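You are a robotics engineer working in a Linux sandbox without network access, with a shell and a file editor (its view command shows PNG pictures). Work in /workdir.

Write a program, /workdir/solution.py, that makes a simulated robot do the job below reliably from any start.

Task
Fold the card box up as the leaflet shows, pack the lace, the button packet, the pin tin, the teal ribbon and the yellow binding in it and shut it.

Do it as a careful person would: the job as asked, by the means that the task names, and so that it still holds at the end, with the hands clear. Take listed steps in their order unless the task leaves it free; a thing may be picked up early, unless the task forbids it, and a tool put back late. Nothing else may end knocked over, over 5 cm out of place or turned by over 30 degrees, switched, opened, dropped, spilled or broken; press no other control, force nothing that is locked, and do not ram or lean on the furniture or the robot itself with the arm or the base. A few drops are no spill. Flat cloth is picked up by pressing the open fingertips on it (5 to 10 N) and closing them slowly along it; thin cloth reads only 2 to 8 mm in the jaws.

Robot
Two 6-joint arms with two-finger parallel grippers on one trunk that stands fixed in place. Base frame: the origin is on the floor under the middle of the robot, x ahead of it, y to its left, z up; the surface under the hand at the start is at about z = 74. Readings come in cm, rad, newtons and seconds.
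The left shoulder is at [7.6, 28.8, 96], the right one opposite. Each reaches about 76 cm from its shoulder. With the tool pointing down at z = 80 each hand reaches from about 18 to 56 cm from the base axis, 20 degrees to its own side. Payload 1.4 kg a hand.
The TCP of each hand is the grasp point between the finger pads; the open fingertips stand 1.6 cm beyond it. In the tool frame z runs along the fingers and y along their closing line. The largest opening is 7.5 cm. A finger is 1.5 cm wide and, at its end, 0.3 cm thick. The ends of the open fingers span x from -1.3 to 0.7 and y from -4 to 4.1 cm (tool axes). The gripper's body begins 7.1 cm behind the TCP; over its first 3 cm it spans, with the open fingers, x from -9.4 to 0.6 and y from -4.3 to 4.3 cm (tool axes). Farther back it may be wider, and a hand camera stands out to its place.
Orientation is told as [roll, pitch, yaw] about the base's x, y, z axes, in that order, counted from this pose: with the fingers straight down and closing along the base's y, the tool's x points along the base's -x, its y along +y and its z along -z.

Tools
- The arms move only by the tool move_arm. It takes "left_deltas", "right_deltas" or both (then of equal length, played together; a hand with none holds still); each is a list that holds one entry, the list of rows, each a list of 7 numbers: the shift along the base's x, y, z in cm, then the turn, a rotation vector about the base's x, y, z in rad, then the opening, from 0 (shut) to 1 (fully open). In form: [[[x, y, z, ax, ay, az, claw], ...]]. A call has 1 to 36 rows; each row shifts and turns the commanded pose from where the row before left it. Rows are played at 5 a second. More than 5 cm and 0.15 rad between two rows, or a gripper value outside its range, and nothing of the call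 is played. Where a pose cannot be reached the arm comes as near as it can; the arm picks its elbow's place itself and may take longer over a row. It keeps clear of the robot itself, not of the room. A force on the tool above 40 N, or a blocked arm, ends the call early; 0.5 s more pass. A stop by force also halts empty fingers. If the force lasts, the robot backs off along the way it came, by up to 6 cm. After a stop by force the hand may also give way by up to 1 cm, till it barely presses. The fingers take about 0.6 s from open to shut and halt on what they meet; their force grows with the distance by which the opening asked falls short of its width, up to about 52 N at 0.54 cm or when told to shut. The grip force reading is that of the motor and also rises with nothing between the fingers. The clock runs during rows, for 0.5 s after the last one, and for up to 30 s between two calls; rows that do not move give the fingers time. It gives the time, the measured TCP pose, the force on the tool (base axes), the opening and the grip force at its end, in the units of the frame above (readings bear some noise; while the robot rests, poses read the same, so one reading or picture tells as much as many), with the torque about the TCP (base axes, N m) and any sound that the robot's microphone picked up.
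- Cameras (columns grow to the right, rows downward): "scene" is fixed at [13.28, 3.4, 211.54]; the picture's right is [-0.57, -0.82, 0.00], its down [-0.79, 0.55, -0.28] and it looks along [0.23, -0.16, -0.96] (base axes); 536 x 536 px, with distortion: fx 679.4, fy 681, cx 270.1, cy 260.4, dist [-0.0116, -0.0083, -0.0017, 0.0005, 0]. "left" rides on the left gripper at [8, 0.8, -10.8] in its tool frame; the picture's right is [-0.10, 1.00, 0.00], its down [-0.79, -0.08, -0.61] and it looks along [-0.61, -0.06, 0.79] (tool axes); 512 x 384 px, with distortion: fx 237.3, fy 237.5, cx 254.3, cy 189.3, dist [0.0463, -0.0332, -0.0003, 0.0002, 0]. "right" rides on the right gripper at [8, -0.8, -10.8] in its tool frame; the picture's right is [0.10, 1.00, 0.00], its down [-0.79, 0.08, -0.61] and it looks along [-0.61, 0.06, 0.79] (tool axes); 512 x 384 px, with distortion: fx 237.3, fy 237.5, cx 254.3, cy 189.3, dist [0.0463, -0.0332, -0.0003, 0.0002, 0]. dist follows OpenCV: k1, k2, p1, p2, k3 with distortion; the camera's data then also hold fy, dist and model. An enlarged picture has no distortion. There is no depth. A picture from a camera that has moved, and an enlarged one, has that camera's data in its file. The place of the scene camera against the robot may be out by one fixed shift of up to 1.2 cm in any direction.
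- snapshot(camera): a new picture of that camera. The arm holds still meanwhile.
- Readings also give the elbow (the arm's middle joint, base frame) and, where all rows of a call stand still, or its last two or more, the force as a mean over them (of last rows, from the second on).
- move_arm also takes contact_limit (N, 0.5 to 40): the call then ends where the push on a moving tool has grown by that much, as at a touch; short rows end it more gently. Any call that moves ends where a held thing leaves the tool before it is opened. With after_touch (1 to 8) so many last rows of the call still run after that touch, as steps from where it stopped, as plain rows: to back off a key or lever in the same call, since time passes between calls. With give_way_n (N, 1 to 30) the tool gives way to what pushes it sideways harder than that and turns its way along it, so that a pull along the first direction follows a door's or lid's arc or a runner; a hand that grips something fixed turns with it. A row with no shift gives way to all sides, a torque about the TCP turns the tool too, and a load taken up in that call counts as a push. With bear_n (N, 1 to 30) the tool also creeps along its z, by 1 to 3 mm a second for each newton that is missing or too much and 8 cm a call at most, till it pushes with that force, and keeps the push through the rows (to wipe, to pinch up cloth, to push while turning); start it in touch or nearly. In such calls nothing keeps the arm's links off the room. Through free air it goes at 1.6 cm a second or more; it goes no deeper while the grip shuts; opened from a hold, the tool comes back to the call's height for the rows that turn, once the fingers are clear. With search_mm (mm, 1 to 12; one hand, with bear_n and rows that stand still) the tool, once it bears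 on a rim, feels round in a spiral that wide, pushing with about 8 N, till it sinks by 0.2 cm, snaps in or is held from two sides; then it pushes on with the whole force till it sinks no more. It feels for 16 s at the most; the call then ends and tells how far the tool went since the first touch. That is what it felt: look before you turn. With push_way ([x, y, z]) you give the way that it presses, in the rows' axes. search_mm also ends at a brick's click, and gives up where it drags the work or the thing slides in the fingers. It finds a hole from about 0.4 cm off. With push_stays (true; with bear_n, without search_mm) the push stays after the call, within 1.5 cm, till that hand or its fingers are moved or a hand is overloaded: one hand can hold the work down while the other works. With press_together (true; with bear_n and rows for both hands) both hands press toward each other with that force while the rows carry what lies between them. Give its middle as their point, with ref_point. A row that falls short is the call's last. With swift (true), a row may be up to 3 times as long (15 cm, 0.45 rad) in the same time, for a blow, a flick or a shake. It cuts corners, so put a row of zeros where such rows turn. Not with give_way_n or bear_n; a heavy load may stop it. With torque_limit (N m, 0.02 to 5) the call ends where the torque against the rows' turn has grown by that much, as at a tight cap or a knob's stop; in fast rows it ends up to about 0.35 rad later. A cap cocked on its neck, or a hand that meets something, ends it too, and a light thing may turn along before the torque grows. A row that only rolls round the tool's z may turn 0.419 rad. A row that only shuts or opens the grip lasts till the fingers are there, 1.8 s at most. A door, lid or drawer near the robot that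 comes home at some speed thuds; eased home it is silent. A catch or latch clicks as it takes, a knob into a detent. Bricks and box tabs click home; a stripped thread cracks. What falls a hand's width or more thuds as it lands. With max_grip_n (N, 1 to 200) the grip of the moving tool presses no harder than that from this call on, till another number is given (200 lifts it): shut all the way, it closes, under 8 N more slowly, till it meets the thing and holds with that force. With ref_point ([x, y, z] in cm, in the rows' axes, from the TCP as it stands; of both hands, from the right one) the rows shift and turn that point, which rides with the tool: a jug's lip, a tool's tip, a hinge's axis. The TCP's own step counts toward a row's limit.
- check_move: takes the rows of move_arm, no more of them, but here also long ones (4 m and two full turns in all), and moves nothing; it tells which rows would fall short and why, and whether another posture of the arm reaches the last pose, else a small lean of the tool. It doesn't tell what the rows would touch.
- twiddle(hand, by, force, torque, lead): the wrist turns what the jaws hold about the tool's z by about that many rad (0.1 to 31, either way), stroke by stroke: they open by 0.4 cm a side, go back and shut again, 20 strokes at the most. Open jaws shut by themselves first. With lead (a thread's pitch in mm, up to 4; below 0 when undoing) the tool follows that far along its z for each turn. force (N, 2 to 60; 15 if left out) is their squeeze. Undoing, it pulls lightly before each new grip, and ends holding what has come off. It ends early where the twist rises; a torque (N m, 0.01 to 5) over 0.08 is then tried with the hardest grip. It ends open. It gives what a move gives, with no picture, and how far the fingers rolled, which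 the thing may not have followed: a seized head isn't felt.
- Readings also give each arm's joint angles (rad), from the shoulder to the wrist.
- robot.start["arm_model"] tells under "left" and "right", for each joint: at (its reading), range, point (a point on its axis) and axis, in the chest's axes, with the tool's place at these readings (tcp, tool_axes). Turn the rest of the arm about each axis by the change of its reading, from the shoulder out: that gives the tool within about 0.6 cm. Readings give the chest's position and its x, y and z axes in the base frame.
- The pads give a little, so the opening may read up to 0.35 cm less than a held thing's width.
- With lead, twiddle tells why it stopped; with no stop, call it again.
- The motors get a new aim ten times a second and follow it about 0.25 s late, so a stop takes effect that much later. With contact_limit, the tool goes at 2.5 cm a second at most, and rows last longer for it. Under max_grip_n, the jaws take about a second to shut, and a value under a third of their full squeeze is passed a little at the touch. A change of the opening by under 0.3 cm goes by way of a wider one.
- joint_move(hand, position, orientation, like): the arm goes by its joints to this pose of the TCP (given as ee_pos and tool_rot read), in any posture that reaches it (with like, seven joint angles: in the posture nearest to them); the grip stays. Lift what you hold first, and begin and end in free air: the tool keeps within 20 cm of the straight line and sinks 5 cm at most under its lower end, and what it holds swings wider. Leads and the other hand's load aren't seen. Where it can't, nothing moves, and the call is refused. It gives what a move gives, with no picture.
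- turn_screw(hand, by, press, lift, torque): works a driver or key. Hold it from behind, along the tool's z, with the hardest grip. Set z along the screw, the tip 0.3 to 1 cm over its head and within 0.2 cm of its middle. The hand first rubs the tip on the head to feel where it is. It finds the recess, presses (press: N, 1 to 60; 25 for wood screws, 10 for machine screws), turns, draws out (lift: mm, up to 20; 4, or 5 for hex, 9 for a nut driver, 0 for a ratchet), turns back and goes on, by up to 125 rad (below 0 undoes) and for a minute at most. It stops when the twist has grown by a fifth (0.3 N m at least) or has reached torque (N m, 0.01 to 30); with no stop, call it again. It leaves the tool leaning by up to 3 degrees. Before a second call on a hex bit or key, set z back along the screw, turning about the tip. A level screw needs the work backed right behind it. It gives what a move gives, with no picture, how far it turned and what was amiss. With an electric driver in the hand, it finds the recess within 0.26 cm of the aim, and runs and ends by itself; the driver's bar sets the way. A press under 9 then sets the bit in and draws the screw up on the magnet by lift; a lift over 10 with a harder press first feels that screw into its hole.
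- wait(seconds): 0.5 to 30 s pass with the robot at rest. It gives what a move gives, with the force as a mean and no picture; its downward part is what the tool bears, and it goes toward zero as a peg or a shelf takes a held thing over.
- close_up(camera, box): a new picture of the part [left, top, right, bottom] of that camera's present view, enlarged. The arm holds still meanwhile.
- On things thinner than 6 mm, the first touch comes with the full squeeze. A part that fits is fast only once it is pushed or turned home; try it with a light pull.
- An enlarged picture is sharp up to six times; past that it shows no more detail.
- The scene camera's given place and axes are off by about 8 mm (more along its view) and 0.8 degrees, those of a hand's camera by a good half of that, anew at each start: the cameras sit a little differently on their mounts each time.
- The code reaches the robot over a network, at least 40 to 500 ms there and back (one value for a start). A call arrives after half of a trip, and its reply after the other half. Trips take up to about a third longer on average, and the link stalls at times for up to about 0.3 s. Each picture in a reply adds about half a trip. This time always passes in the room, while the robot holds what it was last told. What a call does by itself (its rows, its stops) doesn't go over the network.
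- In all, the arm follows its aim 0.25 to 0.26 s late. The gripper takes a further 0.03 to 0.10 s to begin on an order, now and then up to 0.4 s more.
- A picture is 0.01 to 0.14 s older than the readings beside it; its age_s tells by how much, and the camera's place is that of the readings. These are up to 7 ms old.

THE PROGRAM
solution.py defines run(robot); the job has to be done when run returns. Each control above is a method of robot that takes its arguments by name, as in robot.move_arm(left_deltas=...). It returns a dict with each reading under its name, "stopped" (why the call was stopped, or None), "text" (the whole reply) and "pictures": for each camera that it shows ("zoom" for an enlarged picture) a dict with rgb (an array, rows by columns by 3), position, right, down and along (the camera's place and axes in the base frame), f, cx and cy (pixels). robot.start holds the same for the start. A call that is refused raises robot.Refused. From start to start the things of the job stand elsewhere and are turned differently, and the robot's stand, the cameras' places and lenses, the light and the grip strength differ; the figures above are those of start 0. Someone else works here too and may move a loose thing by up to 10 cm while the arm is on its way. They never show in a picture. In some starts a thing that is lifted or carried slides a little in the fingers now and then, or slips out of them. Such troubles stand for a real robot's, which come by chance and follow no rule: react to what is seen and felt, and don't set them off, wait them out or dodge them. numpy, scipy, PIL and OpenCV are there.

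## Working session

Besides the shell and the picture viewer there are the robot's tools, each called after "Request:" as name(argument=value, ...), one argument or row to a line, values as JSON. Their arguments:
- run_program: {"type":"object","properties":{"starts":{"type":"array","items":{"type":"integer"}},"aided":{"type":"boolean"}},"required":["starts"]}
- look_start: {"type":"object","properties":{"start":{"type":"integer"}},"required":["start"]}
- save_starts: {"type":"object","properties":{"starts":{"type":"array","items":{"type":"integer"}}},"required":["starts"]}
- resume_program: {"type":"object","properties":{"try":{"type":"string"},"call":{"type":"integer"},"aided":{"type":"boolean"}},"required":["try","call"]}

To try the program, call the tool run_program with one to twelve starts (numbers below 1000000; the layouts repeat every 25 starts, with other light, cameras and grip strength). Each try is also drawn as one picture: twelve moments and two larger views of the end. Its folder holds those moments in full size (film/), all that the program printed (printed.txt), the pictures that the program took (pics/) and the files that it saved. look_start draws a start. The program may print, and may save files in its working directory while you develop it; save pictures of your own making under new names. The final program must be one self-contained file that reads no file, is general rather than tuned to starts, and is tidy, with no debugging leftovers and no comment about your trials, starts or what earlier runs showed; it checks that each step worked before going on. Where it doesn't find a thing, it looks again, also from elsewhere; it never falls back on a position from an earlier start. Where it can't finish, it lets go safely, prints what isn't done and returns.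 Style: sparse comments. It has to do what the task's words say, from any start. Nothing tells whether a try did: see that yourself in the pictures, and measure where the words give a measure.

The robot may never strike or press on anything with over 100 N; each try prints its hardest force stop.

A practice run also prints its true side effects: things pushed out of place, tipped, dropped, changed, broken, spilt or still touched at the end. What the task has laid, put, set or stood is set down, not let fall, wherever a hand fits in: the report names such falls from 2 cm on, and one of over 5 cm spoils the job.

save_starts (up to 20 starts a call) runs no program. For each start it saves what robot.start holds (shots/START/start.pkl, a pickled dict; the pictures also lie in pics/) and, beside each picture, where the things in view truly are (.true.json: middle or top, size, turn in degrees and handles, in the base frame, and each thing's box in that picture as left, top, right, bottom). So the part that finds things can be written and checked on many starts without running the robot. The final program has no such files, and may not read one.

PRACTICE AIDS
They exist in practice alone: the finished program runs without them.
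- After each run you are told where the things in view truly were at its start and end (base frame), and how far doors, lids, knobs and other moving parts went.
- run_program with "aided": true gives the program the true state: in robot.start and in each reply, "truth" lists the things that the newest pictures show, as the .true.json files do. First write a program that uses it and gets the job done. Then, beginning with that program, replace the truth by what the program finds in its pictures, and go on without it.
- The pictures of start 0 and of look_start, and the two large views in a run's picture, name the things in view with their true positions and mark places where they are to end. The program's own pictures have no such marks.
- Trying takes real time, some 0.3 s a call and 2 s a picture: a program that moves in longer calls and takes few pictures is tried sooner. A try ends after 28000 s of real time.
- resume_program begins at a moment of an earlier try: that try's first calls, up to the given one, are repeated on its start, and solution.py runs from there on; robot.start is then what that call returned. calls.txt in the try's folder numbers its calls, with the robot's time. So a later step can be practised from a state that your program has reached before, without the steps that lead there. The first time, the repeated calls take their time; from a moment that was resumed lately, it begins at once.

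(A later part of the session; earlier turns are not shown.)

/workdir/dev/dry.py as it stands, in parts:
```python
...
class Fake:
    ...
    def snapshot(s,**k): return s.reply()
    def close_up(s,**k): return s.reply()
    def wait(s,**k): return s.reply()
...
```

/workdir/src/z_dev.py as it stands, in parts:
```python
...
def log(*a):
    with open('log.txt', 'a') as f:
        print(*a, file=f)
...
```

```bash
cd /workdir && for s in 14 6 19; do echo "#### $s"; sed -n '/== calibrated/,$p' runs/084_start$s/log.txt | cut -c1-170; done
```

```text
#### 14
== calibrated | call 122 t222 cpu17 (39.3 -7.6 -1) 
pair left [4, 1, 30, -23.1, 0] hold [11.08  3.51  1.9 ] [ 0.12  0.45 -0.88] room 2.7 merit 2.0
pin r tip [10.3   3.06 -0.04] F [ -2.84  -0.15 -16.11] w0.00 lag0.11 9.9 (39.3 -7.6 -1) fW0 fF0 fB0
touch l tip [-15.41   3.32   0.25] F [ 1.57 -3.62 -9.08] w7.50 lag0.03 1.0 (39.3 -7.6 -1) fW0 fF0 fB0
slide l tip [-13.57   3.8    0.26] F [ 7.28 -0.82 -1.58] w7.50 lag0.11 5.2 (39.3 -7.6 -1) fW0 fF0 fB0
up l tip [-13.49   3.79   2.1 ] F [7.29 0.59 2.86] w7.50 lag0.11 6.2 (39.4 -7.6 -1 tilt(4, 74.8)) fW4 fF0 fB0
up l tip [-13.09   3.78   5.64] F [7.74 0.15 1.53] w7.50 lag0.12 6.2 (39.6 -7.6 -1 tilt(13, 76.2)) fW13 fF0 fB0
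up l tip [-12.2    3.76   9.3 ] F [ 7.66 -0.69 -1.65] w7.50 lag0.13 5.6 (40.0 -7.6 -1 tilt(22, 77.6)) fW22 fF0 fB0
up l tip [-11.31   3.84  12.29] F [ 7.38 -0.53 -2.34] w7.50 lag0.13 5.3 (40.7 -7.7 -1 tilt(31, 78.8)) fW31 fF0 fB0
pair right [5, -1, -20, 4.8, 14] hold [-6.06 -4.48  1.91] [ 0.24 -0.05 -0.97] room 1.9 merit 3.6
pin l tip [-6.66 -5.55  0.3 ] F [  3.2    0.19 -22.12] w0.01 lag0.13 9.9 (39.4 -7.7 -1) fW8 fF0 fB1?
touch r tip [14.98 -5.78  0.07] F [ 0.77  0.76 -2.53] w7.48 lag0.02 0.8 (39.4 -7.7 -1) fW8 fF0 fB1
slide r tip [13.27 -5.86  0.02] F [-6.73 -0.03 -1.91] w7.49 lag0.16 5.4 (39.4 -7.7 -1) fW8 fF0 fB1
lifted r tip [13.34 -5.89  1.78] F [-7.42 -0.53  1.08] w6.02 lag0.17 4.9 (39.4 -7.7 -1) fW32 fF0 fB1
  . r tip [12.4  -5.84  2.24] F [-6.63 -0.63  1.67] w5.53 lag0.15 4.3 (39.4 -7.7 -1) fW35 fF0 fB1
  . r tip [11.87 -5.83  3.01] F [-5.58 -0.43  1.72] w4.56 lag0.11 3.5 (39.4 -7.7 -1) fW48 fF0 fB1
  . r tip [10.79 -5.83  3.93] F [-4.26  0.22  1.09] w3.49 lag0.10 2.8 (39.4 -7.7 -1) fW65 fF0 fB1
  . r tip [ 9.71 -5.81  4.22] F [-4.24  0.79 -1.03] w3.49 lag0.08 3.3 (39.4 -7.7 -1) fW79 fF0 fB1
  . r tip [ 8.3  -5.76  4.03] F [-3.6   1.08 -2.92] w3.51 lag0.08 3.6 (39.4 -7.7 -1) fW96 fF0 fB1
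  . r tip [ 7.18 -5.75  3.55] F [-2.9   1.16 -4.26] w3.51 lag0.07 3.8 (39.4 -7.7 -1) fW114 fF0 fB1
  . r tip [ 6.05 -5.78  2.78] F [-2.52  0.39 -3.69] w3.50 lag0.06 3.5 (39.4 -7.7 -1) fW135 fF-1 fB-1
  . r tip [ 6.04 -5.78  2.73] F [-2.56  0.11 -4.18] w3.50 lag0.07 3.9 (39.4 -7.7 -1) fW135 fF-1 fB-1
  . r tip [ 6.02 -5.79  2.74] F [-2.71 -0.12 -3.63] w3.48 lag0.08 3.8 (39.4 -7.7 -1) fW135 fF-2 fB-1
press r tip [ 5.84 -5.83  2.54] F [-4.37 -0.05 -6.36] w3.52 lag0.13 6.2 (39.4 -7.7 -1) fW137 fF-5 fB-5
press r tip [ 5.55 -5.92  2.21] F [ -5.64   0.08 -10.02] w3.52 lag0.17 8.6 (39.4 -7.7 -1) fW142 fF-14 fB-14
press r tip [ 5.17 -6.01  1.85] F [ -5.65   0.3  -13.83] w3.52 lag0.19 10.0 (39.4 -7.7 -1) fW145 fF-23 fB-23
press r tip [ 5.04 -5.99  1.62] F [ -4.69   0.38 -16.25] w3.50 lag0.17 10.1 (39.4 -7.7 -1) fW148 fF-31 fB-31
   look3 mis 0.00 off [-0.18 -0.81] -0.3 
== wall far wall | call 173 t319 cpu21 (39.4 -7.7 -1) nW1? fW85? fF-15 fB-15? fw1
pair right  hold [-10.7   4.    1.9] [ 0.  0. -1.] room 4.6 merit 6.3
pin l tip [-11.14   3.19   0.34] F [  0.49   0.09 -19.57] w0.01 lag0.10 5.8 (39.4 -7.7 -1) nW-0 nF0 nB0
took r tip [ 9.   -5.92  4.03] F [-0.07  0.13 -0.56] w0.27 lag0.01 0.2 (39.4 -7.7 -1) nW-0 nF0 nB0
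tipped r tip [ 7.18 -5.85 13.57] F [-3.22  0.18  1.69] w0.27 lag0.06 1.9 (38.0 -7.7 -1 tilt(31, 78.9)) nW31 nF0 nB1
pair left [0, 1, 30, 4.8, 14] hold [ 0.22 -5.78  1.75] [ 0.15  0.45 -0.88] room 2.6 merit 0.6
pin r tip [-0.65 -6.06 -0.22] F [ -2.98  -0.24 -21.97] w0.00 lag0.18 9.5 (39.3 -7.7 -1) nW8 nF0 nB1
touch l tip [-15.24  -0.61   0.3 ] F [ 1.47 -3.73 -8.25] w7.52 lag0.03 1.1 (39.3 -7.7 -1) nW8 nF0 nB1
slide l tip [-13.5   -0.24   0.33] F [ 6.48 -0.86 -2.62] w7.52 lag0.09 4.0 (39.3 -7.7 -1) nW7 nF0 nB1
lifted l tip [-13.78  -0.09   1.57] F [6.38 0.63 2.98] w6.09 lag0.10 5.5 (39.5 -7.7 -1) nW24 nF0 nB1
  . l tip [-12.97  -0.34   2.1 ] F [5.64 0.45 2.59] w5.34 lag0.09 4.9 (39.6 -7.7 -2) nW29 nF0 nB1
  . l tip [-12.78  -0.36   2.33] F [4.83 0.79 4.85] w4.57 lag0.08 5.3 (39.6 -7.7 -2) nW32 nF0 nB1
  . l tip [-11.7   -0.37   3.6 ] F [ 4.96 -0.97  2.54] w3.59 lag0.10 5.3 (39.6 -7.7 -2) nW52 nF0 nB1
  . l tip [-9.31 -0.38  4.57] F [ 4.47 -2.76 -1.17] w3.56 lag0.09 4.1 (39.6 -7.7 -2) nW85 nF0 nB1
  . l tip [-8.29 -0.54  4.47] F [ 4.06 -3.19 -2.61] w3.56 lag0.09 3.5 (39.6 -7.7 -2) nW100 nF0 nB1
  . l tip [-7.54 -0.78  4.16] F [ 3.55 -3.23 -3.8 ] w3.54 lag0.07 2.7 (39.6 -7.7 -2) nW111 nF0 nB1
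  . l tip [-6.89 -0.98  3.66] F [ 2.89 -2.72 -4.1 ] w3.54 lag0.06 2.0 (39.6 -7.7 -2) nW123 nF-0 nB1
  . l tip [-6.5  -1.15  3.11] F [ 2.42 -1.99 -4.34] w3.54 lag0.04 1.5 (39.6 -7.7 -2) nW134 nF-1 nB-0
  . l tip [-6.49 -1.16  3.11] F [ 2.29 -1.57 -3.78] w3.54 lag0.03 1.4 (39.6 -7.7 -2) nW134 nF-1 nB-0
press l tip [-6.23 -1.01  2.9 ] F [ 4.22  0.06 -6.49] w3.57 lag0.09 2.9 (39.6 -7.7 -2) nW136 nF-3 nB-3
press l tip [-6.04 -0.98  2.6 ] F [  5.53   0.23 -10.27] w3.57 lag0.12 4.2 (39.6 -7.7 -2) nW141 nF-13 nB-13
press l tip [-5.86 -0.91  2.28] F [  6.04   0.25 -14.4 ] w3.57 lag0.15 5.7 (39.6 -7.7 -2) nW146 nF-26 nB-26
press l tip [-5.68 -0.88  1.76] F [  5.64   0.66 -17.81] w3.57 lag0.15 7.6 (39.6 -7.7 -2) nW155 nF-56 nB-55
   look4 mis 0.00 off [-0.18 -0.91] -0.5 
== wall near wall | call 222 t413 cpu32 (39.6 -7.7 -2) nW88? fW85? nF-34 fF-15 nB-34? fB-15? nw1 fw1
pair left [75, 5, 15] hold [ 0.  -6.   1.9] [ 0.  0. -1.] room 4.7 merit 7.5
pin r tip [ 0.1  -7.07  0.08] F [ -0.07   0.54 -14.24] w0.00 lag0.06 3.2 (39.6 -7.7 -2) fB-15
ear l tip [3.55 7.75 1.84] F [ 0.19 -1.77 -0.55] w5.03 lag0.01 1.0 (39.6 -7.7 -2) fB94
TROUBLE the hands cannot both reach the box
   look5 mis 0.00 off [-0.18 -0.81] -0.5 
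== fold_ear far back ear | call 239 t450 cpu33 (39.6 -7.7 -2) nW88? fW80? nF-34 fF-15? nB-34? fB46 nw1 fw1
TROUBLE the hands cannot both reach the box
   look6 mis 0.00 off [-0.18 -0.76] -0.5 
== fold_ear far back ear | call 244 t454 cpu34 (39.6 -7.7 -2) nW88? fW80? nF-34 fF-15? nB-34? fB46 nw1 fw1
GIVEN UP fold_ear far back ear does not succeed
#### 6
== calibrated | call 82 t184 cpu13 (37.6 -7.3 1) 
pair right [4, -1, 20, -23.1, 0] hold [11.17  4.72  1.75] [ 0.06 -0.47 -0.88] room 3.3 merit 2.9
pin l tip [10.23  4.42 -0.14] F [ -2.4    0.38 -15.41] w0.00 lag0.11 9.8 (37.6 -7.4 1) fW0 fF0 fB0
slide r tip [-13.26   4.14  -0.83] F [ 6.97  0.48 -0.47] w7.54 lag0.11 5.0 (37.6 -7.4 1) fW0 fF0 fB0
up r tip [-13.22   4.02   1.12] F [ 7.66 -0.26  1.98] w7.54 lag0.11 5.8 (37.7 -7.4 1 tilt(5, 74.9)) fW5 fF0 fB0
up r tip [-12.88   3.98   4.51] F [ 8.04 -0.18  1.66] w7.54 lag0.12 6.0 (37.9 -7.4 1 tilt(13, 76.2)) fW13 fF0 fB0
up r tip [-12.18   3.96   7.98] F [ 8.15  0.15 -0.86] w7.54 lag0.13 5.8 (38.3 -7.4 1 tilt(22, 77.6)) fW22 fF0 fB0
up r tip [-11.21   3.91  11.3 ] F [ 7.72  0.51 -3.28] w7.54 lag0.16 5.5 (39.0 -7.4 1 tilt(31, 78.9)) fW31 fF0 fB0
pair right [5, -1, -20, 4.8, 14] hold [-2.76  0.16  1.8 ] [ 0.29 -0.37 -0.88] room 2.2 merit -1.3
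pin l tip [-2.44  0.44  0.05] F [  2.33  -0.23 -16.62] w0.00 lag0.15 9.9 (37.8 -7.6 2) fW8 fF0 fB1?
touch r tip [15.06 -4.59  0.04] F [ 0.76  0.79 -2.62] w7.53 lag0.02 0.8 (37.8 -7.6 2) fW8 fF0 fB1
slide r tip [13.48 -4.63 -0.01] F [-6.74  0.03 -1.91] w7.54 lag0.17 5.5 (37.8 -7.6 2) fW8 fF0 fB1
lifted r tip [13.56 -4.63  1.49] F [-7.04  0.02  1.4 ] w6.06 lag0.17 4.9 (37.7 -7.7 1) fW30 fF0 fB1
  . r tip [12.93 -4.41  1.91] F [-6.47 -0.18  2.24] w5.33 lag0.16 4.3 (37.6 -7.7 0) fW32 fF0 fB0
  . r tip [12.51 -4.4   2.6 ] F [-5.69  0.14  2.92] w4.54 lag0.14 3.7 (37.6 -7.7 0) fW42 fF0 fB0
  . r tip [11.32 -4.38  3.67] F [-4.29  1.02  2.2 ] w3.56 lag0.10 2.9 (37.6 -7.7 0) fW61 fF0 fB0
  . r tip [10.35 -4.39  4.02] F [-4.5   1.66  0.19] w3.56 lag0.09 3.4 (37.6 -7.7 0) fW73 fF0 fB0?
  . r tip [ 8.77 -4.06  3.79] F [-4.01  1.16 -0.95] w3.55 lag0.09 3.3 (37.6 -7.7 0) fW93 fF0 fB0?
  . r tip [ 8.06 -3.95  3.5 ] F [-4.02  0.51 -1.63] w3.55 lag0.10 3.7 (37.6 -7.7 0) fW104 fF0 fB0?
  . r tip [ 6.91 -4.03  2.99] F [-3.52 -0.12 -1.78] w3.55 lag0.10 3.5 (37.6 -7.7 0) fW124 fF0 fB0?
  . r tip [ 6.38 -4.06  2.59] F [-3.44 -0.96 -1.43] w3.55 lag0.09 3.5 (37.6 -7.7 0) fW134 fF-0 fB0?
  . r tip [ 6.37 -4.07  2.62] F [-3.51 -1.49 -0.63] w3.55 lag0.10 3.4 (37.6 -7.7 0) fW134 fF-0 fB0?
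press r tip [ 6.28 -4.06  2.22] F [-4.9  -1.09 -4.83] w3.56 lag0.15 6.2 (37.6 -7.7 0) fW138 fF-6 fB0?
press r tip [ 5.99 -4.14  1.94] F [-5.89 -1.04 -8.99] w3.56 lag0.20 8.6 (37.6 -7.7 0) fW141 fF-13 fB0?
press r tip [ 5.67 -4.26  1.71] F [ -5.75  -0.56 -13.73] w3.57 lag0.21 10.0 (37.6 -7.7 0) fW144 fF-20 fB0?
press r tip [ 5.58 -4.29  1.51] F [ -4.82  -0.3  -16.53] w3.56 lag0.19 10.2 (37.6 -7.7 0) fW147 fF-28 fB0?
   look2 mis 0.02 off [0.06 0.35] 0.8 
== wall far wall | call 133 t308 cpu17 (37.6 -7.7 0) fW85 fF-12 fB-12? fw1?
pair right [-5, 1, -20, 4.8, 14] hold [2.41 0.38 1.9 ] [-0.02 -0.47 -0.88] room 3.2 merit 1.0
pin l tip [1.59 0.4  0.02] F [ -1.69   0.13 -17.9 ] w0.00 lag0.12 9.9 (37.6 -7.7 0) nW1 nF0 nB0?
slide r tip [-13.62  -4.98  -0.89] F [ 7.14  2.48 -3.87] w7.52 lag0.14 6.2 (37.6 -7.7 0) nW-0 nF0 nB0
lifted r tip [-13.86  -4.93   1.01] F [5.57 0.84 2.04] w6.09 lag0.13 5.9 (38.2 -7.7 3) nW25 nF0 nB0
  . r tip [-13.07  -4.89   1.9 ] F [4.9  1.38 1.12] w5.31 lag0.10 5.1 (38.3 -7.7 3) nW32 nF0 nB0
  . r tip [-12.96  -4.76   2.51] F [4.32 2.52 0.64] w4.53 lag0.10 4.7 (38.3 -7.7 3) nW35 nF0 nB0
  . r tip [-9.1  -3.16  4.88] F [ 1.6   2.54 -2.92] w3.55 lag0.02 0.8 (38.3 -7.7 3) nW14 nF0 nB0
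   look3 mis 0.01 off [0.06 0.2 ] 0.7 
== wall near wall | call 153 t365 cpu27 (38.3 -7.7 3) nW14 fW85 fF-12 fB-12? fw1?
pair right [-5, 1, -20, 4.8, 14] hold [2.43 0.36 1.9 ] [-0.02 -0.47 -0.88] room 3.4 merit 1.8
pin l tip [1.39 0.33 0.02] F [ -1.65   0.13 -17.88] w0.00 lag0.12 9.8 (38.3 -7.7 3) nW14 nF0 nB0?
slide r tip [-13.17  -5.04  -0.78] F [ 6.82  2.45 -3.88] w7.50 lag0.14 5.8 (38.3 -7.7 3) nW16 nF0 nB0?
lifted r tip [-11.65  -5.     1.6 ] F [4.61 0.18 1.14] w6.07 lag0.09 4.5 (38.5 -7.6 4) nW59 nF2 nB0?
  . r tip [-10.47  -5.     2.51] F [3.26 0.15 1.73] w5.32 lag0.06 3.5 (38.5 -7.6 4) nW68 nF2 nB0?
   look4 mis 0.00 off [0.01 0.3 ] 0.6 
== wall near wall | call 172 t421 cpu37 (38.5 -7.7 4) nW34 fW85 nF1 fF-12 fB-12? fw1?
GIVEN UP wall near wall does not succeed
#### 19
== calibrated | call 115 t251 cpu19 (38.8 -6.8 3) 
pair right [4, -1, 30, -23.1, 0] hold [11.15  4.44  1.9 ] [ 0.06 -0.47 -0.88] room 3.1 merit 2.0
pin l tip [ 5.58  5.65 -0.37] F [ -2.52   0.3  -19.39] w0.00 lag0.15 9.4 (38.8 -6.8 3) fW0 fF0? fB0
NOTE ["right hand out of reach, approached as far as the arm can: row 1 (row 1: the arm would meet the robot's body; short by 1.6 cm and 0.035 rad)"]
NOTE ["right hand out of reach, approached as far as the arm can: row 2 (row 2: the arm would meet the robot's body; short by 0.7 cm and 0.0 rad)"]
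slide r tip [-14.4    3.76  -0.93] F [ 6.94  1.36 -0.98] w7.49 lag0.13 5.6 (38.8 -6.8 3) fW0 fF0? fB0
up r tip [-14.24   3.67   0.71] F [ 6.45 -0.98  4.83] w7.49 lag0.13 6.6 (38.9 -6.9 4 tilt(2, 74.4)) fW2 fF0? fB0
up r tip [-13.95   3.73   4.07] F [7.09 0.09 3.02] w7.49 lag0.14 6.9 (39.2 -7.0 5 tilt(10, 75.7)) fW10 fF0? fB1
up r tip [-11.97   3.68   7.29] F [5.85 0.45 2.17] w7.49 lag0.11 5.6 (39.3 -7.0 5 tilt(13, 76.1)) fW13 fF0? fB1
NOTE ['right hand out of reach, approached as far as the arm can: row 1 (row 1: the arm would meet the other arm; short by 0.8 cm and 0.035 rad)']
up r tip [-10.75   3.68   7.26] F [0. 0. 0.] w7.49 lag0.00 0.0 (39.2 -7.0 5 tilt(11, 75.9)) fW11 fF0? fB1
NOTE ['right hand out of reach, approached as far as the arm can: row 2 (row 2: the arm would meet the other arm; short by 1.5 cm and 0.0 rad)']
NOTE ['right hand out of reach, approached as far as the arm can: row 2 (row 2: the arm would meet the other arm; short by 0.4 cm and 0.017 rad)']
NOTE ['left hand out of reach, approached as far as the arm can: row 1 (row 1: the arm would meet the other arm; short by 1.4 cm and 0.052 rad)']
NOTE ['right hand out of reach, approached as far as the arm can: row 2 (row 2: the arm would meet the other arm; short by 2.4 cm and 0.07 rad)']
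NOTE ['the left forearm leant on something, up to 7 N']
   look3 mis 0.10 off [-1.01 -0.66] -1.3 nW-37
== wall far wall | call 140 t303 cpu22 (44.2 -4.4 11) nW37 fW2? fw1?
slid [-0.95 -1.91  0.1 ]
slid [-1.43 -0.56  0.1 ]
   look4 mis 0.04 off [-1.2 -0.5] -1.2 
== slide 1 | call 161 t341 cpu22 (40.0 -7.5 3) nW37 fW2? fw1?
pair right [4, -1, 30, -23.1, 0] hold [11.15  4.44  1.9 ] [ 0.06 -0.47 -0.88] room 3.0 merit 1.2
pin l tip [ 8.67  2.67 -0.06] F [ -2.4    0.07 -15.52] w0.00 lag0.13 9.9 (40.0 -7.5 3) fW0 fF0 fB1
slide r tip [-10.16   5.07   0.94] F [ 3.19  1.97 -3.68] w7.51 lag0.04 1.2 (40.0 -7.4 3 tilt(2, 74.5)) fW2 fF0 fB1
   look5 mis 0.03 off [-1.2  -0.75] -1.7 
== wall far wall | call 180 t380 cpu24 (44.3 -7.0 2) nW37 fW2? fw1?
slid [-2.43 -0.14  0.14]
slid [-1.37 -0.13  0.12]
   look6 mis 0.05 off [-1.3 -0.6] -1.9 
== slide 2 | call 201 t417 cpu25 (39.2 -7.4 4) nW37 fW2? fw1?
GIVEN UP wall far wall does not succeed
```

```bash
cd /workdir && sed -n 112,130p runs/084_start19/calls.txt | cut -c1-260; grep -n 'cal left\|touch' runs/084_start19/log.txt | head -20; for s in 0 13; do echo "#### $s"; sed -n '/== fold_ear far front/,$p' runs/084_start$s/log.txt | cut -c1-190; done
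```

```text
112 251.3 s move_arm
113 251.8 s close_up
114 252.4 s snapshot
115 253.1 s snapshot
116 257.5 s move_arm
117 260.6 s move_arm
118 262.0 s move_arm
119 263.3 s move_arm
120 268.0 s move_arm
121 269.3 s move_arm
122 271.1 s move_arm
123 272.4 s move_arm
124 275.9 s move_arm
125 278.0 s move_arm
126 280.1 s move_arm
127 281.6 s move_arm
128 282.7 s move_arm
129 284.1 s move_arm
130 287.0 s move_arm
2:  cal left True [ 1.25 -0.83 -0.5   1.03  2.23 -1.84] [-0.1  -0.05 -0.24]
3:  cal left True [ 1.58 -0.68 -0.22  0.5   2.46 -1.7 ] [ 0.18 -0.02 -0.35]
24:  cal left True [ 2.24  0.86  0.17 -1.27  1.97 -2.66] [ 0.07  0.68 -1.52]
25:   touch -0.55 [ 5.39 -4.83 -6.9 ]
26:  cal left True [ 2.28  0.92  0.15 -1.29  2.   -2.72] [ 0.09  0.67 -1.51]
27:  cal left True [ 2.38  0.62 -0.42 -0.25  2.09 -2.16] [ 0.11  0.45 -1.16]
28:   touch -0.28 [ 3.41 -3.78 -3.41]
29:  cal left True [ 2.28  0.51 -0.3  -0.22  1.93 -2.2 ] [ 0.09  0.48 -1.16]
32:   touch -0.41 [ 4.33 -0.37 -3.45]
35:   touch -0.10 [ 2.98 -1.3  -0.98]
#### 0
== fold_ear far front ear | call 419 t776 cpu55 (38.0 -7.9 1) nW75? fW73? nF83 fF82 nB83? fB82? fw1
pair left  hold [ -1.94 -10.41   1.86] [ 0.1   0.22 -0.97] room 5.3 merit 3.8
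pin r tip [ -1.9  -10.31   0.04] F [ -0.33  -0.19 -18.99] w0.00 lag0.10 4.6 (38.0 -7.9 1) F-0
took l tip [-9.    5.05  3.92] F [-0.42  0.23  1.57] w0.27 lag0.04 0.4 (38.1 -8.0 0) F0
tipped l tip [-9.01  3.    9.41] F [-1.28 -2.51  7.03] w0.27 lag0.06 4.1 (38.1 -8.7 0 tilt(25, 77.6)) F25
pair right [1.5, 1, 10, 10, 38] hold [0.39 7.01 1.95] [ 0.   -0.24 -0.97] room 3.2 merit 4.6
pin l tip [-0.17  6.8   0.03] F [  0.51  -1.02 -23.21] w0.00 lag0.12 7.2 (38.1 -8.0 0) F6
touch r tip [ -1.15 -19.55   0.02] F [ 0.7   1.67 -5.15] w7.44 lag0.03 0.8 (38.1 -8.0 0) F6
slide r tip [ -1.69 -17.48   0.09] F [ 0.05  0.96 -0.23] w7.49 lag0.02 0.3 (38.1 -8.0 0) F6
lifted r tip [ -1.71 -16.07   4.22] F [0.24 1.8  1.36] w6.10 lag0.04 1.0 (38.1 -8.0 0 tilt(1, 74.2)) F26
  . r tip [ -1.62 -14.85   5.27] F [0.28 1.74 1.57] w5.53 lag0.03 1.1 (38.1 -8.0 0) F31
  . r tip [ -1.61 -14.11   6.01] F [0.75 2.22 1.34] w4.68 lag0.04 1.3 (38.1 -8.0 0) F38
  . r tip [ -1.43 -12.27   7.12] F [0.89 2.19 0.7 ] w3.67 lag0.04 1.3 (38.1 -8.0 0) F54
  . r tip [ -1.29 -10.18   7.7 ] F [0.71 1.67 0.74] w3.96 lag0.03 1.2 (38.1 -8.0 0) F70
  . r tip [-1.26 -8.18  7.99] F [ 0.81  1.71 -0.34] w3.70 lag0.03 1.2 (38.1 -8.0 0) F86
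  . r tip [-1.25 -7.6   7.96] F [ 0.9   1.7  -1.06] w3.67 lag0.03 1.2 (38.1 -8.0 0) F91
  . r tip [-1.19 -7.66  7.85] F [ 0.84  1.6  -0.9 ] w3.80 lag0.03 1.1 (38.1 -8.0 0) F90
   look12 mis 0.04 off [ 0.38 -0.25] 0.6 nF+7
== raise_front front | call 461 t847 cpu58 (38.0 -7.9 0) nW83? fW73? nF83 fF82? nB82 fB82? F47? T1 I1 fw1
pair right  hold [-2.37  2.8   1.86] [ 0.24 -0.02 -0.97] room 3.9 merit 6.1
pin l tip [-2.24  2.66  0.25] F [  0.38   0.43 -14.4 ] w0.00 lag0.09 5.7 (38.1 -7.9 0) fW73
stand r tip [ 9.08 -4.73  3.11] F [-2.97 -0.27  1.62] w3.52 lag0.07 2.2 (38.1 -7.9 0) fW92
   look13 mis 0.04 off [ 0.38 -0.3 ] 0.6 nF+8
== stand_wall far wall | call 476 t882 cpu60 (38.0 -7.9 0) nW83? fW86? nF83 fF83? nB82 fB82? F47? T1 I1 fw1
pair right  hold [0.39 7.41 1.9 ] [ 0.01 -0.47 -0.88] room 5.6 merit 3.9
pin l tip [-0.16  7.06 -0.18] F [  0.26   0.76 -22.92] w0.00 lag0.14 9.6 (38.0 -7.9 0) F47? T1 I1
  . r tip [-4.69 -6.36  8.25] F [ 0.17  4.67 -1.05] w5.98 lag0.06 2.0 (38.0 -7.9 0 tilt(2, 74.5)) F93 T18 I12
  . r tip [-4.67 -6.02  7.21] F [-0.03  4.91 -2.56] w5.98 lag0.07 2.0 (38.0 -7.9 0) F93 T31 I12
  . r tip [-4.7  -5.22  5.97] F [-0.09  3.66 -4.03] w5.99 lag0.04 1.3 (38.0 -7.9 0) F93 T58 I12
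  . r tip [-4.7  -5.12  5.57] F [ -0.06   3.73 -10.64] w5.99 lag0.05 1.6 (38.0 -7.9 0) F93 T66 I12
  . r tip [-4.67 -5.13  5.32] F [ -0.09   5.19 -20.43] w5.98 lag0.10 3.1 (38.0 -7.9 0) F93 T66 I15
  . r tip [-4.82 -5.29  4.84] F [ -0.02   6.78 -30.37] w5.30 lag0.16 4.6 (38.0 -7.9 0) F92 T65 I21
NOTE ['stopped in row 3 (right hand): the force on the tool passed its limit at 42 N (the readings are from after the stop); the commanded pose is now the measured one']
   look14 mis 0.04 off [ 0.28 -0.85] 0.1 nB-8 F+8 T+29
== lock_front front | call 498 t916 cpu62 (37.6 -5.5 -3) nW86? fW87? nF84 fF84 nB82 fB82? F52 T37 I7 fw1?
pair right  hold [0.36 5.43 1.9 ] [ 0.01 -0.47 -0.88] room 3.5 merit 4.2
pin l tip [-0.25  4.97 -0.12] F [  0.31   0.74 -23.16] w0.00 lag0.12 9.3 (37.6 -5.5 -3) F52 T37 I7
  . r tip [-4.16 -5.44  7.53] F [-0.23 -0.97  6.93] w6.01 lag0.04 1.4 (37.6 -5.5 -3) F88 T45 I9
   look15 mis 0.03 off [ 0.27 -0.75] 0.4 nB-7 F+11 T-14 I+43
== lock_front front | call 512 t945 cpu65 (37.7 -3.0 -6) nW83? fW84? nF84 fF83 nB82 fB82? F52 T37 I7 fw1?
took r tip [-9.02 -2.99  3.88] F [-1.34  0.2   6.52] w0.25 lag0.07 1.1 (38.0 -3.0 -6) nW88 fW84 nF86 fF83 nB82 fB82? F52 T37 I7 fw1?
   look16 mis 0.00 off [ 0.3  -0.25] 0.3 nF+7 T+8 I-6
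== drag 11 | call 528 t966 cpu65 (37.9 -7.1 0) nW85? fW84 nF84 fF83 nB82? fB82? F52 T37 I7 fw1?
GIVEN UP lock_front front does not succeed
#### 13
== fold_ear far front ear | call 352 t622 cpu49 (38.9 -7.5 -3) nW74 fW74? nF87 fF83 nB81? fB82? fw1?
pair left  hold [ -0.66 -10.34   1.82] [ 0.18  0.43 -0.88] room 3.7 merit 3.5
pin r tip [ -1.02 -10.18  -0.13] F [  0.15   0.45 -18.98] w0.00 lag0.19 6.8 (39.0 -7.3 -3) F-0
took l tip [-10.19   4.85   4.07] F [ 1.1  -0.31 -1.39] w0.32 lag0.05 0.6 (39.0 -7.3 -3) F0
tipped l tip [-10.23   2.35  10.48] F [-0.11 -1.84  3.7 ] w0.27 lag0.04 2.3 (38.9 -8.6 -3 tilt(32, 78.4)) F32
pair right [1.5, 1, 10, 10, 38] hold [0.  7.  1.9] [ 0.  0. -1.] room 5.8 merit 4.6
pin l tip [-1.61  7.05 -0.19] F [  0.66  -2.56 -22.64] w0.00 lag0.14 6.9 (39.0 -7.3 -3) F7
touch r tip [ -2.35 -19.46   0.04] F [ 1.31  2.75 -6.52] w7.43 lag0.03 0.8 (39.0 -7.3 -3) F7
slide r tip [ -2.99 -17.24   0.15] F [ 0.29  0.73 -0.29] w7.49 lag0.01 0.2 (39.0 -7.3 -3) F7
lifted r tip [ -2.97 -15.53   4.19] F [0.14 0.52 2.5 ] w6.06 lag0.03 0.9 (39.0 -7.4 -3) F30
  . r tip [ -2.87 -14.41   5.23] F [0.23 0.86 2.4 ] w5.48 lag0.03 1.0 (39.0 -7.4 -3) F34
  . r tip [ -2.77 -13.76   6.07] F [0.83 1.82 1.4 ] w4.96 lag0.03 1.2 (39.0 -7.4 -3) F38
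  . r tip [ -2.57 -12.12   6.99] F [0.96 2.09 1.28] w3.55 lag0.03 1.5 (39.0 -7.4 -3) F54
  . r tip [-2.42 -9.97  7.74] F [0.9  1.8  0.73] w3.55 lag0.03 1.4 (39.0 -7.4 -3) F70
  . r tip [-2.43 -7.93  8.03] F [ 1.15  1.95 -0.64] w3.55 lag0.03 1.5 (39.0 -7.4 -3) F85
  . r tip [-2.43 -7.35  8.  ] F [ 1.35  2.05 -1.6 ] w3.55 lag0.04 1.5 (39.0 -7.4 -3) F90
  . r tip [-2.34 -7.31  7.93] F [ 1.36  1.87 -1.74] w3.55 lag0.04 1.4 (39.0 -7.4 -3) F90
   look10 mis 0.00 off [-0.8   0.29] 0.3 
== raise_front front | call 396 t702 cpu51 (39.0 -7.4 -3) nW85 fW74? nF88 fF83 nB81? fB82? F45 T1 I1 fw1?
pair right  hold [-4.19  4.74  1.96] [ 0.16 -0.18 -0.97] room 4.5 merit 4.9
pin l tip [-5.33  5.3   0.07] F [  0.01  -0.45 -14.22] w0.00 lag0.08 5.4 (39.0 -7.4 -3) fW74
stand r tip [ 8.28 -4.45  3.12] F [-3.24  0.1   1.43] w3.50 lag0.07 2.4 (38.9 -7.4 -3) fW92
   look11 mis 0.00 off [-0.7   0.14] -0.0 
== stand_wall far wall | call 413 t741 cpu54 (38.9 -7.4 -3) nW85 fW85? nF88 fF83 nB81? fB81? F44 T1 I1 fw1?
pair right  hold [0.09 7.48 1.89] [ 0.18 -0.16 -0.97] room 5.7 merit 4.4
pin l tip [-1.62  7.55 -0.24] F [  0.21  -0.58 -21.29] w0.00 lag0.13 9.6 (38.9 -7.4 -3) F44? T1 I1
  . r tip [-5.91 -5.9   8.2 ] F [ 0.51  4.59 -0.75] w6.23 lag0.07 2.2 (38.9 -7.4 -3 tilt(3, 74.6)) F93 T21 I12
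  . r tip [-5.9  -5.5   7.05] F [ 0.44  4.14 -1.25] w5.95 lag0.06 2.0 (38.9 -7.4 -4) F95 T34 I11
  . r tip [-5.92 -4.97  6.08] F [ 0.48  3.53 -4.32] w5.98 lag0.05 1.4 (38.9 -7.3 -4) F95 T55 I11
  . r tip [-5.88 -4.9   5.66] F [  0.57   4.1  -11.38] w5.94 lag0.07 1.7 (38.9 -7.3 -4) F95 T61 I11
  . r tip [-5.91 -4.88  5.45] F [  0.86   6.38 -22.04] w5.94 lag0.10 3.3 (38.9 -7.3 -4) F95 T62 I12
  . r tip [-6.04 -4.91  4.96] F [  0.85   7.96 -31.94] w5.13 lag0.19 4.9 (38.9 -7.3 -4) F95 T63 I14
NOTE ['stopped in row 3 (right hand): the force on the tool passed its limit at 45 N (the readings are from after the stop); the commanded pose is now the measured one']
   look12 mis 0.00 off [-0.52  0.04] 0.4 nF-14 fF-5 nB-5 F+6 T-84 I+80
== lock_front front | call 435 t779 cpu56 (39.0 -3.8 -7) nW81 fW81? nF88 fF83 nB81 fB81? F54 T33 I2 fw1?
took r tip [-10.16  -2.27   3.87] F [-1.89  0.08  7.28] w0.28 lag0.09 1.4 (39.7 -3.9 -7) nW89 fW81 nF87 fF83 nB81 fB81? F54 T33 I2 fw1?
   look13 mis 0.01 off [-0.5  0.1] 0.7 fF-5 nB-6 T+5
== drag 9 | call 452 t805 cpu57 (39.5 -7.2 0) nW85 fW81? nF87 fF83 nB81 fB81? F53 T33 I2 fw1?
pair right  hold [-1.59  3.38  1.9 ] [-0.02 -0.47 -0.88] room 3.9 merit 5.2
pin l tip [-2.88  3.99 -0.01] F [  0.36  -0.69 -14.32] w0.00 lag0.12 6.3 (39.5 -7.2 0) nW85
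stand r tip [-9.74 -4.28  2.41] F [ 1.55 -4.03 12.03] w3.53 lag0.08 3.3 (39.5 -7.2 0) nW92
   look14 mis 0.00 off [-0.62  0.1 ] 0.6 
== stand_wall near wall | call 468 t832 cpu61 (39.5 -7.2 0) nW85 fW81? nF88 fF83 nB81? fB81? F53 T33 I1 fw1?
pair right  hold [2.11 7.48 1.89] [ 0.18 -0.16 -0.97] room 6.2 merit 4.6
pin l tip [ 0.5   8.42 -0.48] F [ -0.3   -0.43 -21.12] w0.00 lag0.11 9.4 (39.5 -7.2 0) F53? T33 I1
  . r tip [-4.82 -5.19  7.05] F [-1.18  0.28  7.65] w5.96 lag0.07 2.0 (39.5 -7.2 0) F91 T50 I5
  . r tip [-4.84 -4.98  6.86] F [-1.49  0.87  5.01] w5.96 lag0.06 1.6 (39.5 -7.2 0) F91 T52 I7
  . r tip [-4.89 -4.57  5.91] F [-1.89  0.25  2.71] w5.96 lag0.06 1.3 (39.5 -7.2 0) F91 T64 I12
  . r tip [-4.9  -4.59  4.88] F [-2.23 -0.69  0.46] w5.97 lag0.07 1.9 (39.5 -7.2 0) F91 T77 I17
  . r tip [-5.03 -4.77  3.42] F [-2.45 -0.92  0.31] w5.97 lag0.08 2.2 (39.5 -7.2 0) F91 T98 I22
  . r tip [-5.89 -4.22  1.82] F [-1.39 -3.44  4.58] w5.46 lag0.08 2.0 (39.5 -7.2 0) F91 T98 I36
  . r tip [-5.9  -5.34  1.15] F [-1.3  -3.76  4.81] w4.63 lag0.09 2.3 (39.5 -7.2 0) F91 T98 I51
  . r tip [-5.86 -5.82  0.96] F [-1.28 -4.39  4.26] w4.36 lag0.09 2.7 (39.5 -7.2 0) F90 T98 I58
squeeze r tip [-5.73 -7.6   0.92] F [ 0.25 -0.54  1.48] w0.84 lag0.01 0.3 (39.5 -7.2 0) F90 T71 I110
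NOTE ['heard: click, click']
push 6 r tip [ 5.65 -7.55  5.43] F [ 0.13  0.12 -6.88] w0.91 lag0.05 1.5 (39.9 -7.5 3) F90 T80 I100
   look15 mis 0.00 off [-0.87  0.15] 0.1 nW+8 T-17
== lock_front front | call 499 t882 cpu63 (40.0 -7.5 3) nW89 fW89? nF90 fF90 nB81? fB82? F90 T81 I98 fw1?
took r tip [-10.01  -1.99   3.75] F [-2.58  0.84  9.62] w0.26 lag0.08 1.4 (40.0 -7.5 3) nW89 fW89 nF90 fF90 nB81 fB82? F90 T81 I98 fw1?
   look16 mis 0.04 off [-0.75  0.2 ] 0.3 
== drag 11 | call 515 t902 cpu64 (40.6 -8.3 11) nW89 fW89? nF90 fF90 nB81? fB82? F90 T81 I98 fw1?
pair right  hold [ 0.27 11.22  1.86] [ 0.02 -0.24 -0.97] room 3.7 merit 4.9
pin l tip [-0.98 12.72 -0.18] F [ -0.03  -0.81 -18.83] w0.00 lag0.10 6.0 (40.6 -8.3 11) B-0 L0
took r tip [-9.91 -5.24  3.91] F [-2.8   0.43 12.53] w0.40 lag0.07 1.4 (40.6 -8.3 11) B-0 L0
tipped r tip [-9.96 -1.83 12.02] F [-2.14  7.1   9.3 ] w0.30 lag0.07 4.2 (40.3 -6.8 11 tilt(35, 79.6)) B25 L10
pair left  hold [-0.73  0.27  1.8 ] [ 0.39  0.26 -0.88] room 1.3 merit -1.9
pin r tip [-0.64 -0.18 -0.54] F [ -1.76   0.11 -12.83] w0.01 lag0.24 9.6 (41.6 -7.7 12) B3? L-0?
NOTE ['the right forearm leant on something, up to 6 N']
raised l tip [ 0.84  5.38 15.45] F [  0.18 -10.97  -4.01] w4.03 lag0.11 4.8 (41.7 -7.7 12) B3? L-0?
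NOTE ['the right forearm leant on something, up to 5 N']
   look17 mis 0.03 off [-0.87  0.85] 0.0 nF-13 T-6 I-9 L-6
== raise_back back | call 546 t967 cpu67 (42.4 -7.5 12) nW89 fW89? nF90 fF90 nB81? fB81? F90 T81 I98 B3? L48 fl-2
pair left  hold [-0.73  0.27  1.8 ] [ 0.39  0.26 -0.88] room 1.3 merit -2.1
pin r tip [-0.16  0.81 -0.25] F [ -1.09   0.34 -13.55] w0.01 lag0.21 9.9 (43.3 -7.1 12) B9 L48?
NOTE ['the right forearm leant on something, up to 6 N']
raised l tip [ 0.92  6.15 15.92] F [  0.36 -10.55  -5.01] w4.80 lag0.12 4.3 (43.5 -7.1 12) B6 L48?
NOTE ['the right forearm leant on something, up to 6 N']
   look18 mis 0.00 off [-0.67  0.25] 0.0 T-5
== raise_back back | call 561 t1004 cpu70 (44.0 -7.0 12) nW89 fW89? nF90 fF90 nB81? fB82? F90 T81 I98 B10? L53 fl-2
GIVEN UP raise_back back does not succeed
```

```bash
cd /workdir && cat dev/off.py dev/sheet.py; cat /tmp/t8.py; cat dev/peek.py
```

```text
import glob,pickle,time
for f in sorted(glob.glob('/workdir/src/*.py')): exec(open(f).read())
def log(*a): print(*a)
class Fake:
    def __init__(s,n=14): s.start=pickle.load(open('/workdir/shots/%d/start.pkl'%n,'rb'))
def offline(run=None,base=0,n=14):
    rig=Rig(Fake(n)); box=None
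    if run:
        S=pickle.load(open(glob.glob('/workdir/runs/%s*/state%d.pkl'%(run,base))[0],'rb'))
        box=Box([0,0,74],0); vars(box).update(S['true'])
    return rig,box
import json,os
_sums={}
def load_views(d,rec):
    if d not in _sums:
        _sums[d]={}
        for p in glob.glob(d+'/pics/*.png'):
            rgb=cv2.imread(p)[...,::-1]; _sums[d][int(rgb[::7,::7].sum())]=p
    out=[]
    class R: arms=[]
    for v in rec['views']:
        p=_sums[d][v['sum']]; rgb=cv2.imread(p)[...,::-1].copy()
        view=View(dict(v['source'][1],rgb=rgb),Pose(**v['pose']),R)
        view.free=np.unpackbits(v['free'])[:view.free.size].reshape(view.free.shape).astype('f4')
        view.balance(v['colour']); view.source=v['source']; view.path=p; out.append(view)
    return out
def mkbox(v):
    b=Box([0,0,74],0); vars(b).update(copy.deepcopy(v)); return b
def draw(view,box,colour=(255,255,0),img=None):
    img=np.clip(view.rgb*(0.6+0.4*view.free[...,None]),0,255).astype('u1')[...,::-1].copy() if img is None else img
    for o,(R,t) in zip(OUTLINES,box.frames().values()):
        cv2.polylines(img,[np.round(view.project(o@R.T+t)*16).astype('i4')],True,colour,1,cv2.LINE_AA,4)
    return img
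def restore(run,call):
    d=glob.glob('/workdir/runs/%s*'%run)[0]; S=pickle.load(open('%s/state%d.pkl'%(d,call),'rb'))
    robot=Fake(int(d.split('start')[-1])%25 if int(d.split('start')[-1])%25<20 else 0); robot.start.update(S['reply']); robot.start['arm_model']=S['model']
    place=Workplace(robot); rig=place.rig
    for a,(s,e) in zip(rig.arms,S['arms']): a.sent=Pose(**s); a.error=e
    vars(place.box).update(S['box']); place.items={k:Item(k,*v) for k,v in S['items'].items()}
    place.edge,place.tabs,place.eyes.mounts,place.eyes.colour=S['edge'],S['tabs'],S['mounts'],S['colour']
    rig.safe=max(TABLE+8,place.box.corners()[:,2].max()+2.5)
    return place
import sys,glob,cv2,numpy as np,os
run=sorted(glob.glob('/workdir/runs/*'))[-1] if len(sys.argv)<2 or sys.argv[1]=='-' else glob.glob('/workdir/runs/%s*'%sys.argv[1])[0]
pat=sys.argv[2] if len(sys.argv)>2 else 'zoom'
cols=int(sys.argv[3]) if len(sys.argv)>3 else 4
sz=int(sys.argv[4]) if len(sys.argv)>4 else 400
f=[p for p in sorted(glob.glob(run+'/pics/*.png')) if any(k in os.path.basename(p) for k in pat.split(',')) and not os.path.basename(p).startswith('000')]
if len(sys.argv)>5: f=eval('f[%s]'%sys.argv[5])
ims=[]
for p in f:
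    im=cv2.imread(p); k=sz/max(im.shape[:2]); im=cv2.resize(im,None,fx=k,fy=k,interpolation=cv2.INTER_AREA)
    o=np.zeros((sz,sz,3),np.uint8); o[:im.shape[0],:im.shape[1]]=im[:sz,:sz]
    cv2.putText(o,os.path.basename(p)[:-4],(3,14),0,.5,(0,255,255),1); ims.append(o)
while len(ims)%cols: ims.append(np.zeros((sz,sz,3),np.uint8))
cv2.imwrite('/tmp/a.png',np.vstack([np.hstack(ims[i:i+cols]) for i in range(0,len(ims),cols)]))
print(run,len(f))
import sys,re; sys.path.insert(0,'dev')
from off import *
class Stop(Exception): pass
def su(self,*a,**k): raise Stop
Hands.set_up=su
for run,call in (('082_start14',123),('082_start13',161),('082_start17',155),('082_start6',83),('082_start19',126),('082_start0',185)):
    place=restore(run,call); print(run,place.box.origin,place.box.yaw,place.edge); t=time.time()
    for k,f in enumerate([lambda:Tray(place).loosen_far_wall(0),lambda:Tray(place).fold_side('far wall'),lambda:Tray(place).loosen('near wall',[(-10.7, v) for v in (-4, 0, 4)], ('far wall',)),lambda:Tray(place).fold_side('near wall',place.edge>24.5)]):
        if k==2: place.box.angle.update({'far wall':85,'far front ear':-15,'far back ear':-15})
        if k==2 and place.edge>24.5: continue
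        try: f()
        except Stop: pass
        except Trouble as e: print(k,e)
    print(time.time()-t)
def run(robot):
    for c in ('scene','left','right'): r=robot.snapshot(camera=c)
    r=robot.wait(seconds=0.5); log(r['text'])
```

```bash
cd /workdir && sed -n 413,436p runs/084_start13/calls.txt | tr '\n' ';'; echo; sed -n 476,498p runs/084_start0/calls.txt | tr '\n' ';'; cat dev/mk.sh
cat > dev/peek.py <<'E'
def run(robot):
    for c in ('left','right'): r=robot.snapshot(camera=c)
    r=robot.wait(seconds=0.5); log(r['text'])
    r=robot.snapshot(camera='scene'); log([(t['name'],t.get('now')) for t in r.get('truth',[])])
    r=robot.close_up(camera='left',box=[100,20,420,260]); log([(t['name'],t.get('now')) for t in r.get('truth',[])])
E
dev/mk.sh dev/peek.py
```

```text
413 741.5 s snapshot;414 746.6 s move_arm;415 751.4 s move_arm;416 752.4 s move_arm;417 753.6 s move_arm;418 754.5 s move_arm;419 757.9 s move_arm;420 759.5 s move_arm;421 761.3 s move_arm;422 763.3 s move_arm;423 765.0 s move_arm;424 766.0 s move_arm;425 767.0 s move_arm;426 768.0 s move_arm;427 769.1 s move_arm;428 770.2 s move_arm;429 771.2 s move_arm;430 772.8 s move_arm;431 776.3 s move_arm;432 779.2 s move_arm;433 779.3 s close_up;434 779.5 s snapshot;435 779.6 s snapshot;436 784.0 s move_arm;
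476 882.4 s snapshot;477 887.5 s move_arm;478 890.3 s move_arm;479 891.3 s move_arm;480 892.6 s move_arm;481 893.5 s move_arm;482 896.9 s move_arm;483 898.5 s move_arm;484 900.3 s move_arm;485 901.6 s move_arm;486 902.6 s move_arm;487 903.6 s move_arm;488 904.5 s move_arm;489 905.5 s move_arm;490 906.5 s move_arm;491 907.8 s move_arm;492 908.8 s move_arm;493 910.8 s move_arm;494 913.5 s move_arm;495 916.5 s move_arm;496 916.6 s close_up;497 916.9 s snapshot;498 917.0 s snapshot;#!/bin/bash
cd /workdir; cat src/[a-y]_*.py src/z_dev.py "$@" > solution.py; python3 -m py_compile solution.py
```

Request:
resume_program(
  try="084_start13",
  call=426,
  aided=true,
)

```text
start 13: the program ran to its end; ended at 769 s after 5 calls; force stops 0; side effects: trim box is still touched; trim box inner is still touched; picture: runs/085_start13/film.png
truly, at the start (base frame, cm): card box middle [47.3, -4.8, 74.1], turned -23.0 degrees; lace middle [52.2, 38.5, 74.9], turned 70.0 degrees; card box inside top [47.4, -4.7, 74.3], turned -23.0 degrees; button packet middle [40.4, 28.5, 74.9], turned -7.0 degrees; pin tin middle [57.5, -28.9, 74.9], turned -21.0 degrees; teal ribbon middle [36.6, -44.4, 74.9], turned 10.0 degrees; yellow binding middle [56.0, -39.7, 74.9], turned 148.0 degrees; card box left side middle [36.6, -0.4, 74.1], turned to 0.0 degrees (shut 90.0, open 0.0); card box left back ear middle [40.7, 9.3, 74.1], turned to 0.0 degrees (shut 90.0, open 0.0); card box left front ear middle [32.5, -10.3, 74.1], turned to -0.0 degrees (shut 90.0, open 0.0); card box left lid wing middle [45.6, 18.5, 74.1], turned to 0.0 degrees (shut 90.0, open 0.0); card box back wall middle [51.3, 4.9, 74.1], turned to -0.0 degrees (shut 90.0, open 0.0); card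 box front wall middle [43.2, -14.6, 74.1], turned to -0.0 degrees (shut 90.0, open 0.0); card box wall top middle [42.2, -17.1, 74.1], turned to -0.0 degrees (shut 90.0, open 0.0); card box inner wall middle [41.2, -19.6, 74.1], turned to 0.0 degrees (shut 90.0, open 0.0); card box lid middle [55.2, 14.2, 74.1], turned to 0.0 degrees (shut 90.0, open 0.0)
truly, at the end (base frame, cm): card box middle [38.9, -7.3, 74.1], turned -4.0 degrees; lace middle [52.2, 38.5, 74.9], turned 70.0 degrees; card box inside top [38.9, -7.2, 74.3], turned -4.0 degrees; button packet middle [38.5, 33.7, 74.9], turned 7.0 degrees; pin tin middle [50.2, -36.0, 74.9], turned -30.0 degrees; teal ribbon middle [36.6, -44.4, 74.9], turned 10.0 degrees; yellow binding middle [56.0, -39.7, 74.9], turned 148.0 degrees; card box back wall middle [39.5, 3.2, 74.1], turned to 0.2 degrees (shut 90.0, open 0.0); card box left front ear middle [31.3, -13.1, 76.9], turned to 124.3 degrees (shut 90.0, open 0.0); card box wall top middle [38.4, -14.7, 79.1], turned to 63.4 degrees (shut 90.0, open 0.0); card box inner wall middle [38.6, -12.1, 79.6], turned to 12.5 degrees (shut 90.0, open 0.0); card box left back ear middle [32.5, 1.3, 77.0], turned to 80.8 degrees (shut 90.0, open 0.0); card box front wall middle [38.4, -15.3, 76.6], turned to 95.0 degrees (shut 90.0, open 0.0); card box right back ear middle [46.4, 0.4, 77.0], turned to 81.4 degrees (shut 90.0, open 0.0); card box left side middle [29.3, -6.8, 76.5], turned to 80.0 degrees (shut 90.0, open 0.0); card box right side middle [48.5, -7.9, 76.5], turned to 79.4 degrees (shut 90.0, open 0.0)
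truly, parts that move: card box left side turns from 90 (shut) to 0 (open) degrees: 0 at the start, -0.1 to 148.7 on the way, 80 at the end; card box left back ear turns from 90 (shut) to 0 (open) degrees: 0 at the start, -34.6 to 151.1 on the way, 80.8 at the end; card box left front ear turns from 90 (shut) to 0 (open) degrees: -0 at the start, -34.6 to 165.1 on the way, 124.3 at the end; card box left lid wing turns from 90 (shut) to 0 (open) degrees: 0 at the start, 0 to 0.3 on the way, 0.2 at the end; card box back wall turns from 90 (shut) to 0 (open) degrees: -0 at the start, -1.4 to 9.2 on the way, 0.2 at the end; card box front wall turns from 90 (shut) to 0 (open) degrees: -0 at the start, -0 to 95.3 on the way, 95 at the end; card box wall top turns from 90 (shut) to 0 (open) degrees: -0 at the start, -0 to 63.4 on the way, 63.4 at the end; card box inner wall turns from 90 (shut) to 0 (open) degrees: 0 at the start, 0 to 12.5 on the way, 12.5 at the end
```

```bash
cd /workdir && cat runs/085_start13/log.txt | tail -3 | cut -c1-900; ls runs/085_start13/pics; python3 dev/sheet.py 085 left,right,zoom,scene 2 600
```

```text
chest axes: [[1.0, 0.0, 0.0005], [0.0, 1.0, 0.0001], [-0.0005, -0.0001, 1.0]]
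[('card box', None), ('lace', None), ('card box inside', None), ('button packet', None), ('pin tin', None), ('teal ribbon', None), ('yellow binding', None), ('card box back wall', 0.2), ('card box left front ear', 124.1), ('card box wall top', 63.3), ('card box inner wall', 12.5), ('card box left back ear', 80.8), ('card box front wall', 95.0), ('card box right back ear', 81.4), ('card box left side', 79.9), ('card box right side', 79.4)]
[('card box', None), ('lace', None), ('card box inside', None), ('button packet', None), ('pin tin', None), ('teal ribbon', None), ('yellow binding', None), ('card box back wall', 0.2), ('card box left front ear', 124.2), ('card box wall top', 63.4), ('card box inner wall', 12.5), ('card box left back ear', 80.8), ('card box front wall', 95.0), ('card box right back ear', 81.4), ('card box left side', 80.0), ('card box right side', 79.4)]
477_left.json
477_left.png
478_right.json
478_right.png
480_scene.json
480_scene.png
481_zoom.json
481_zoom.png
/workdir/runs/085_start13 4
```

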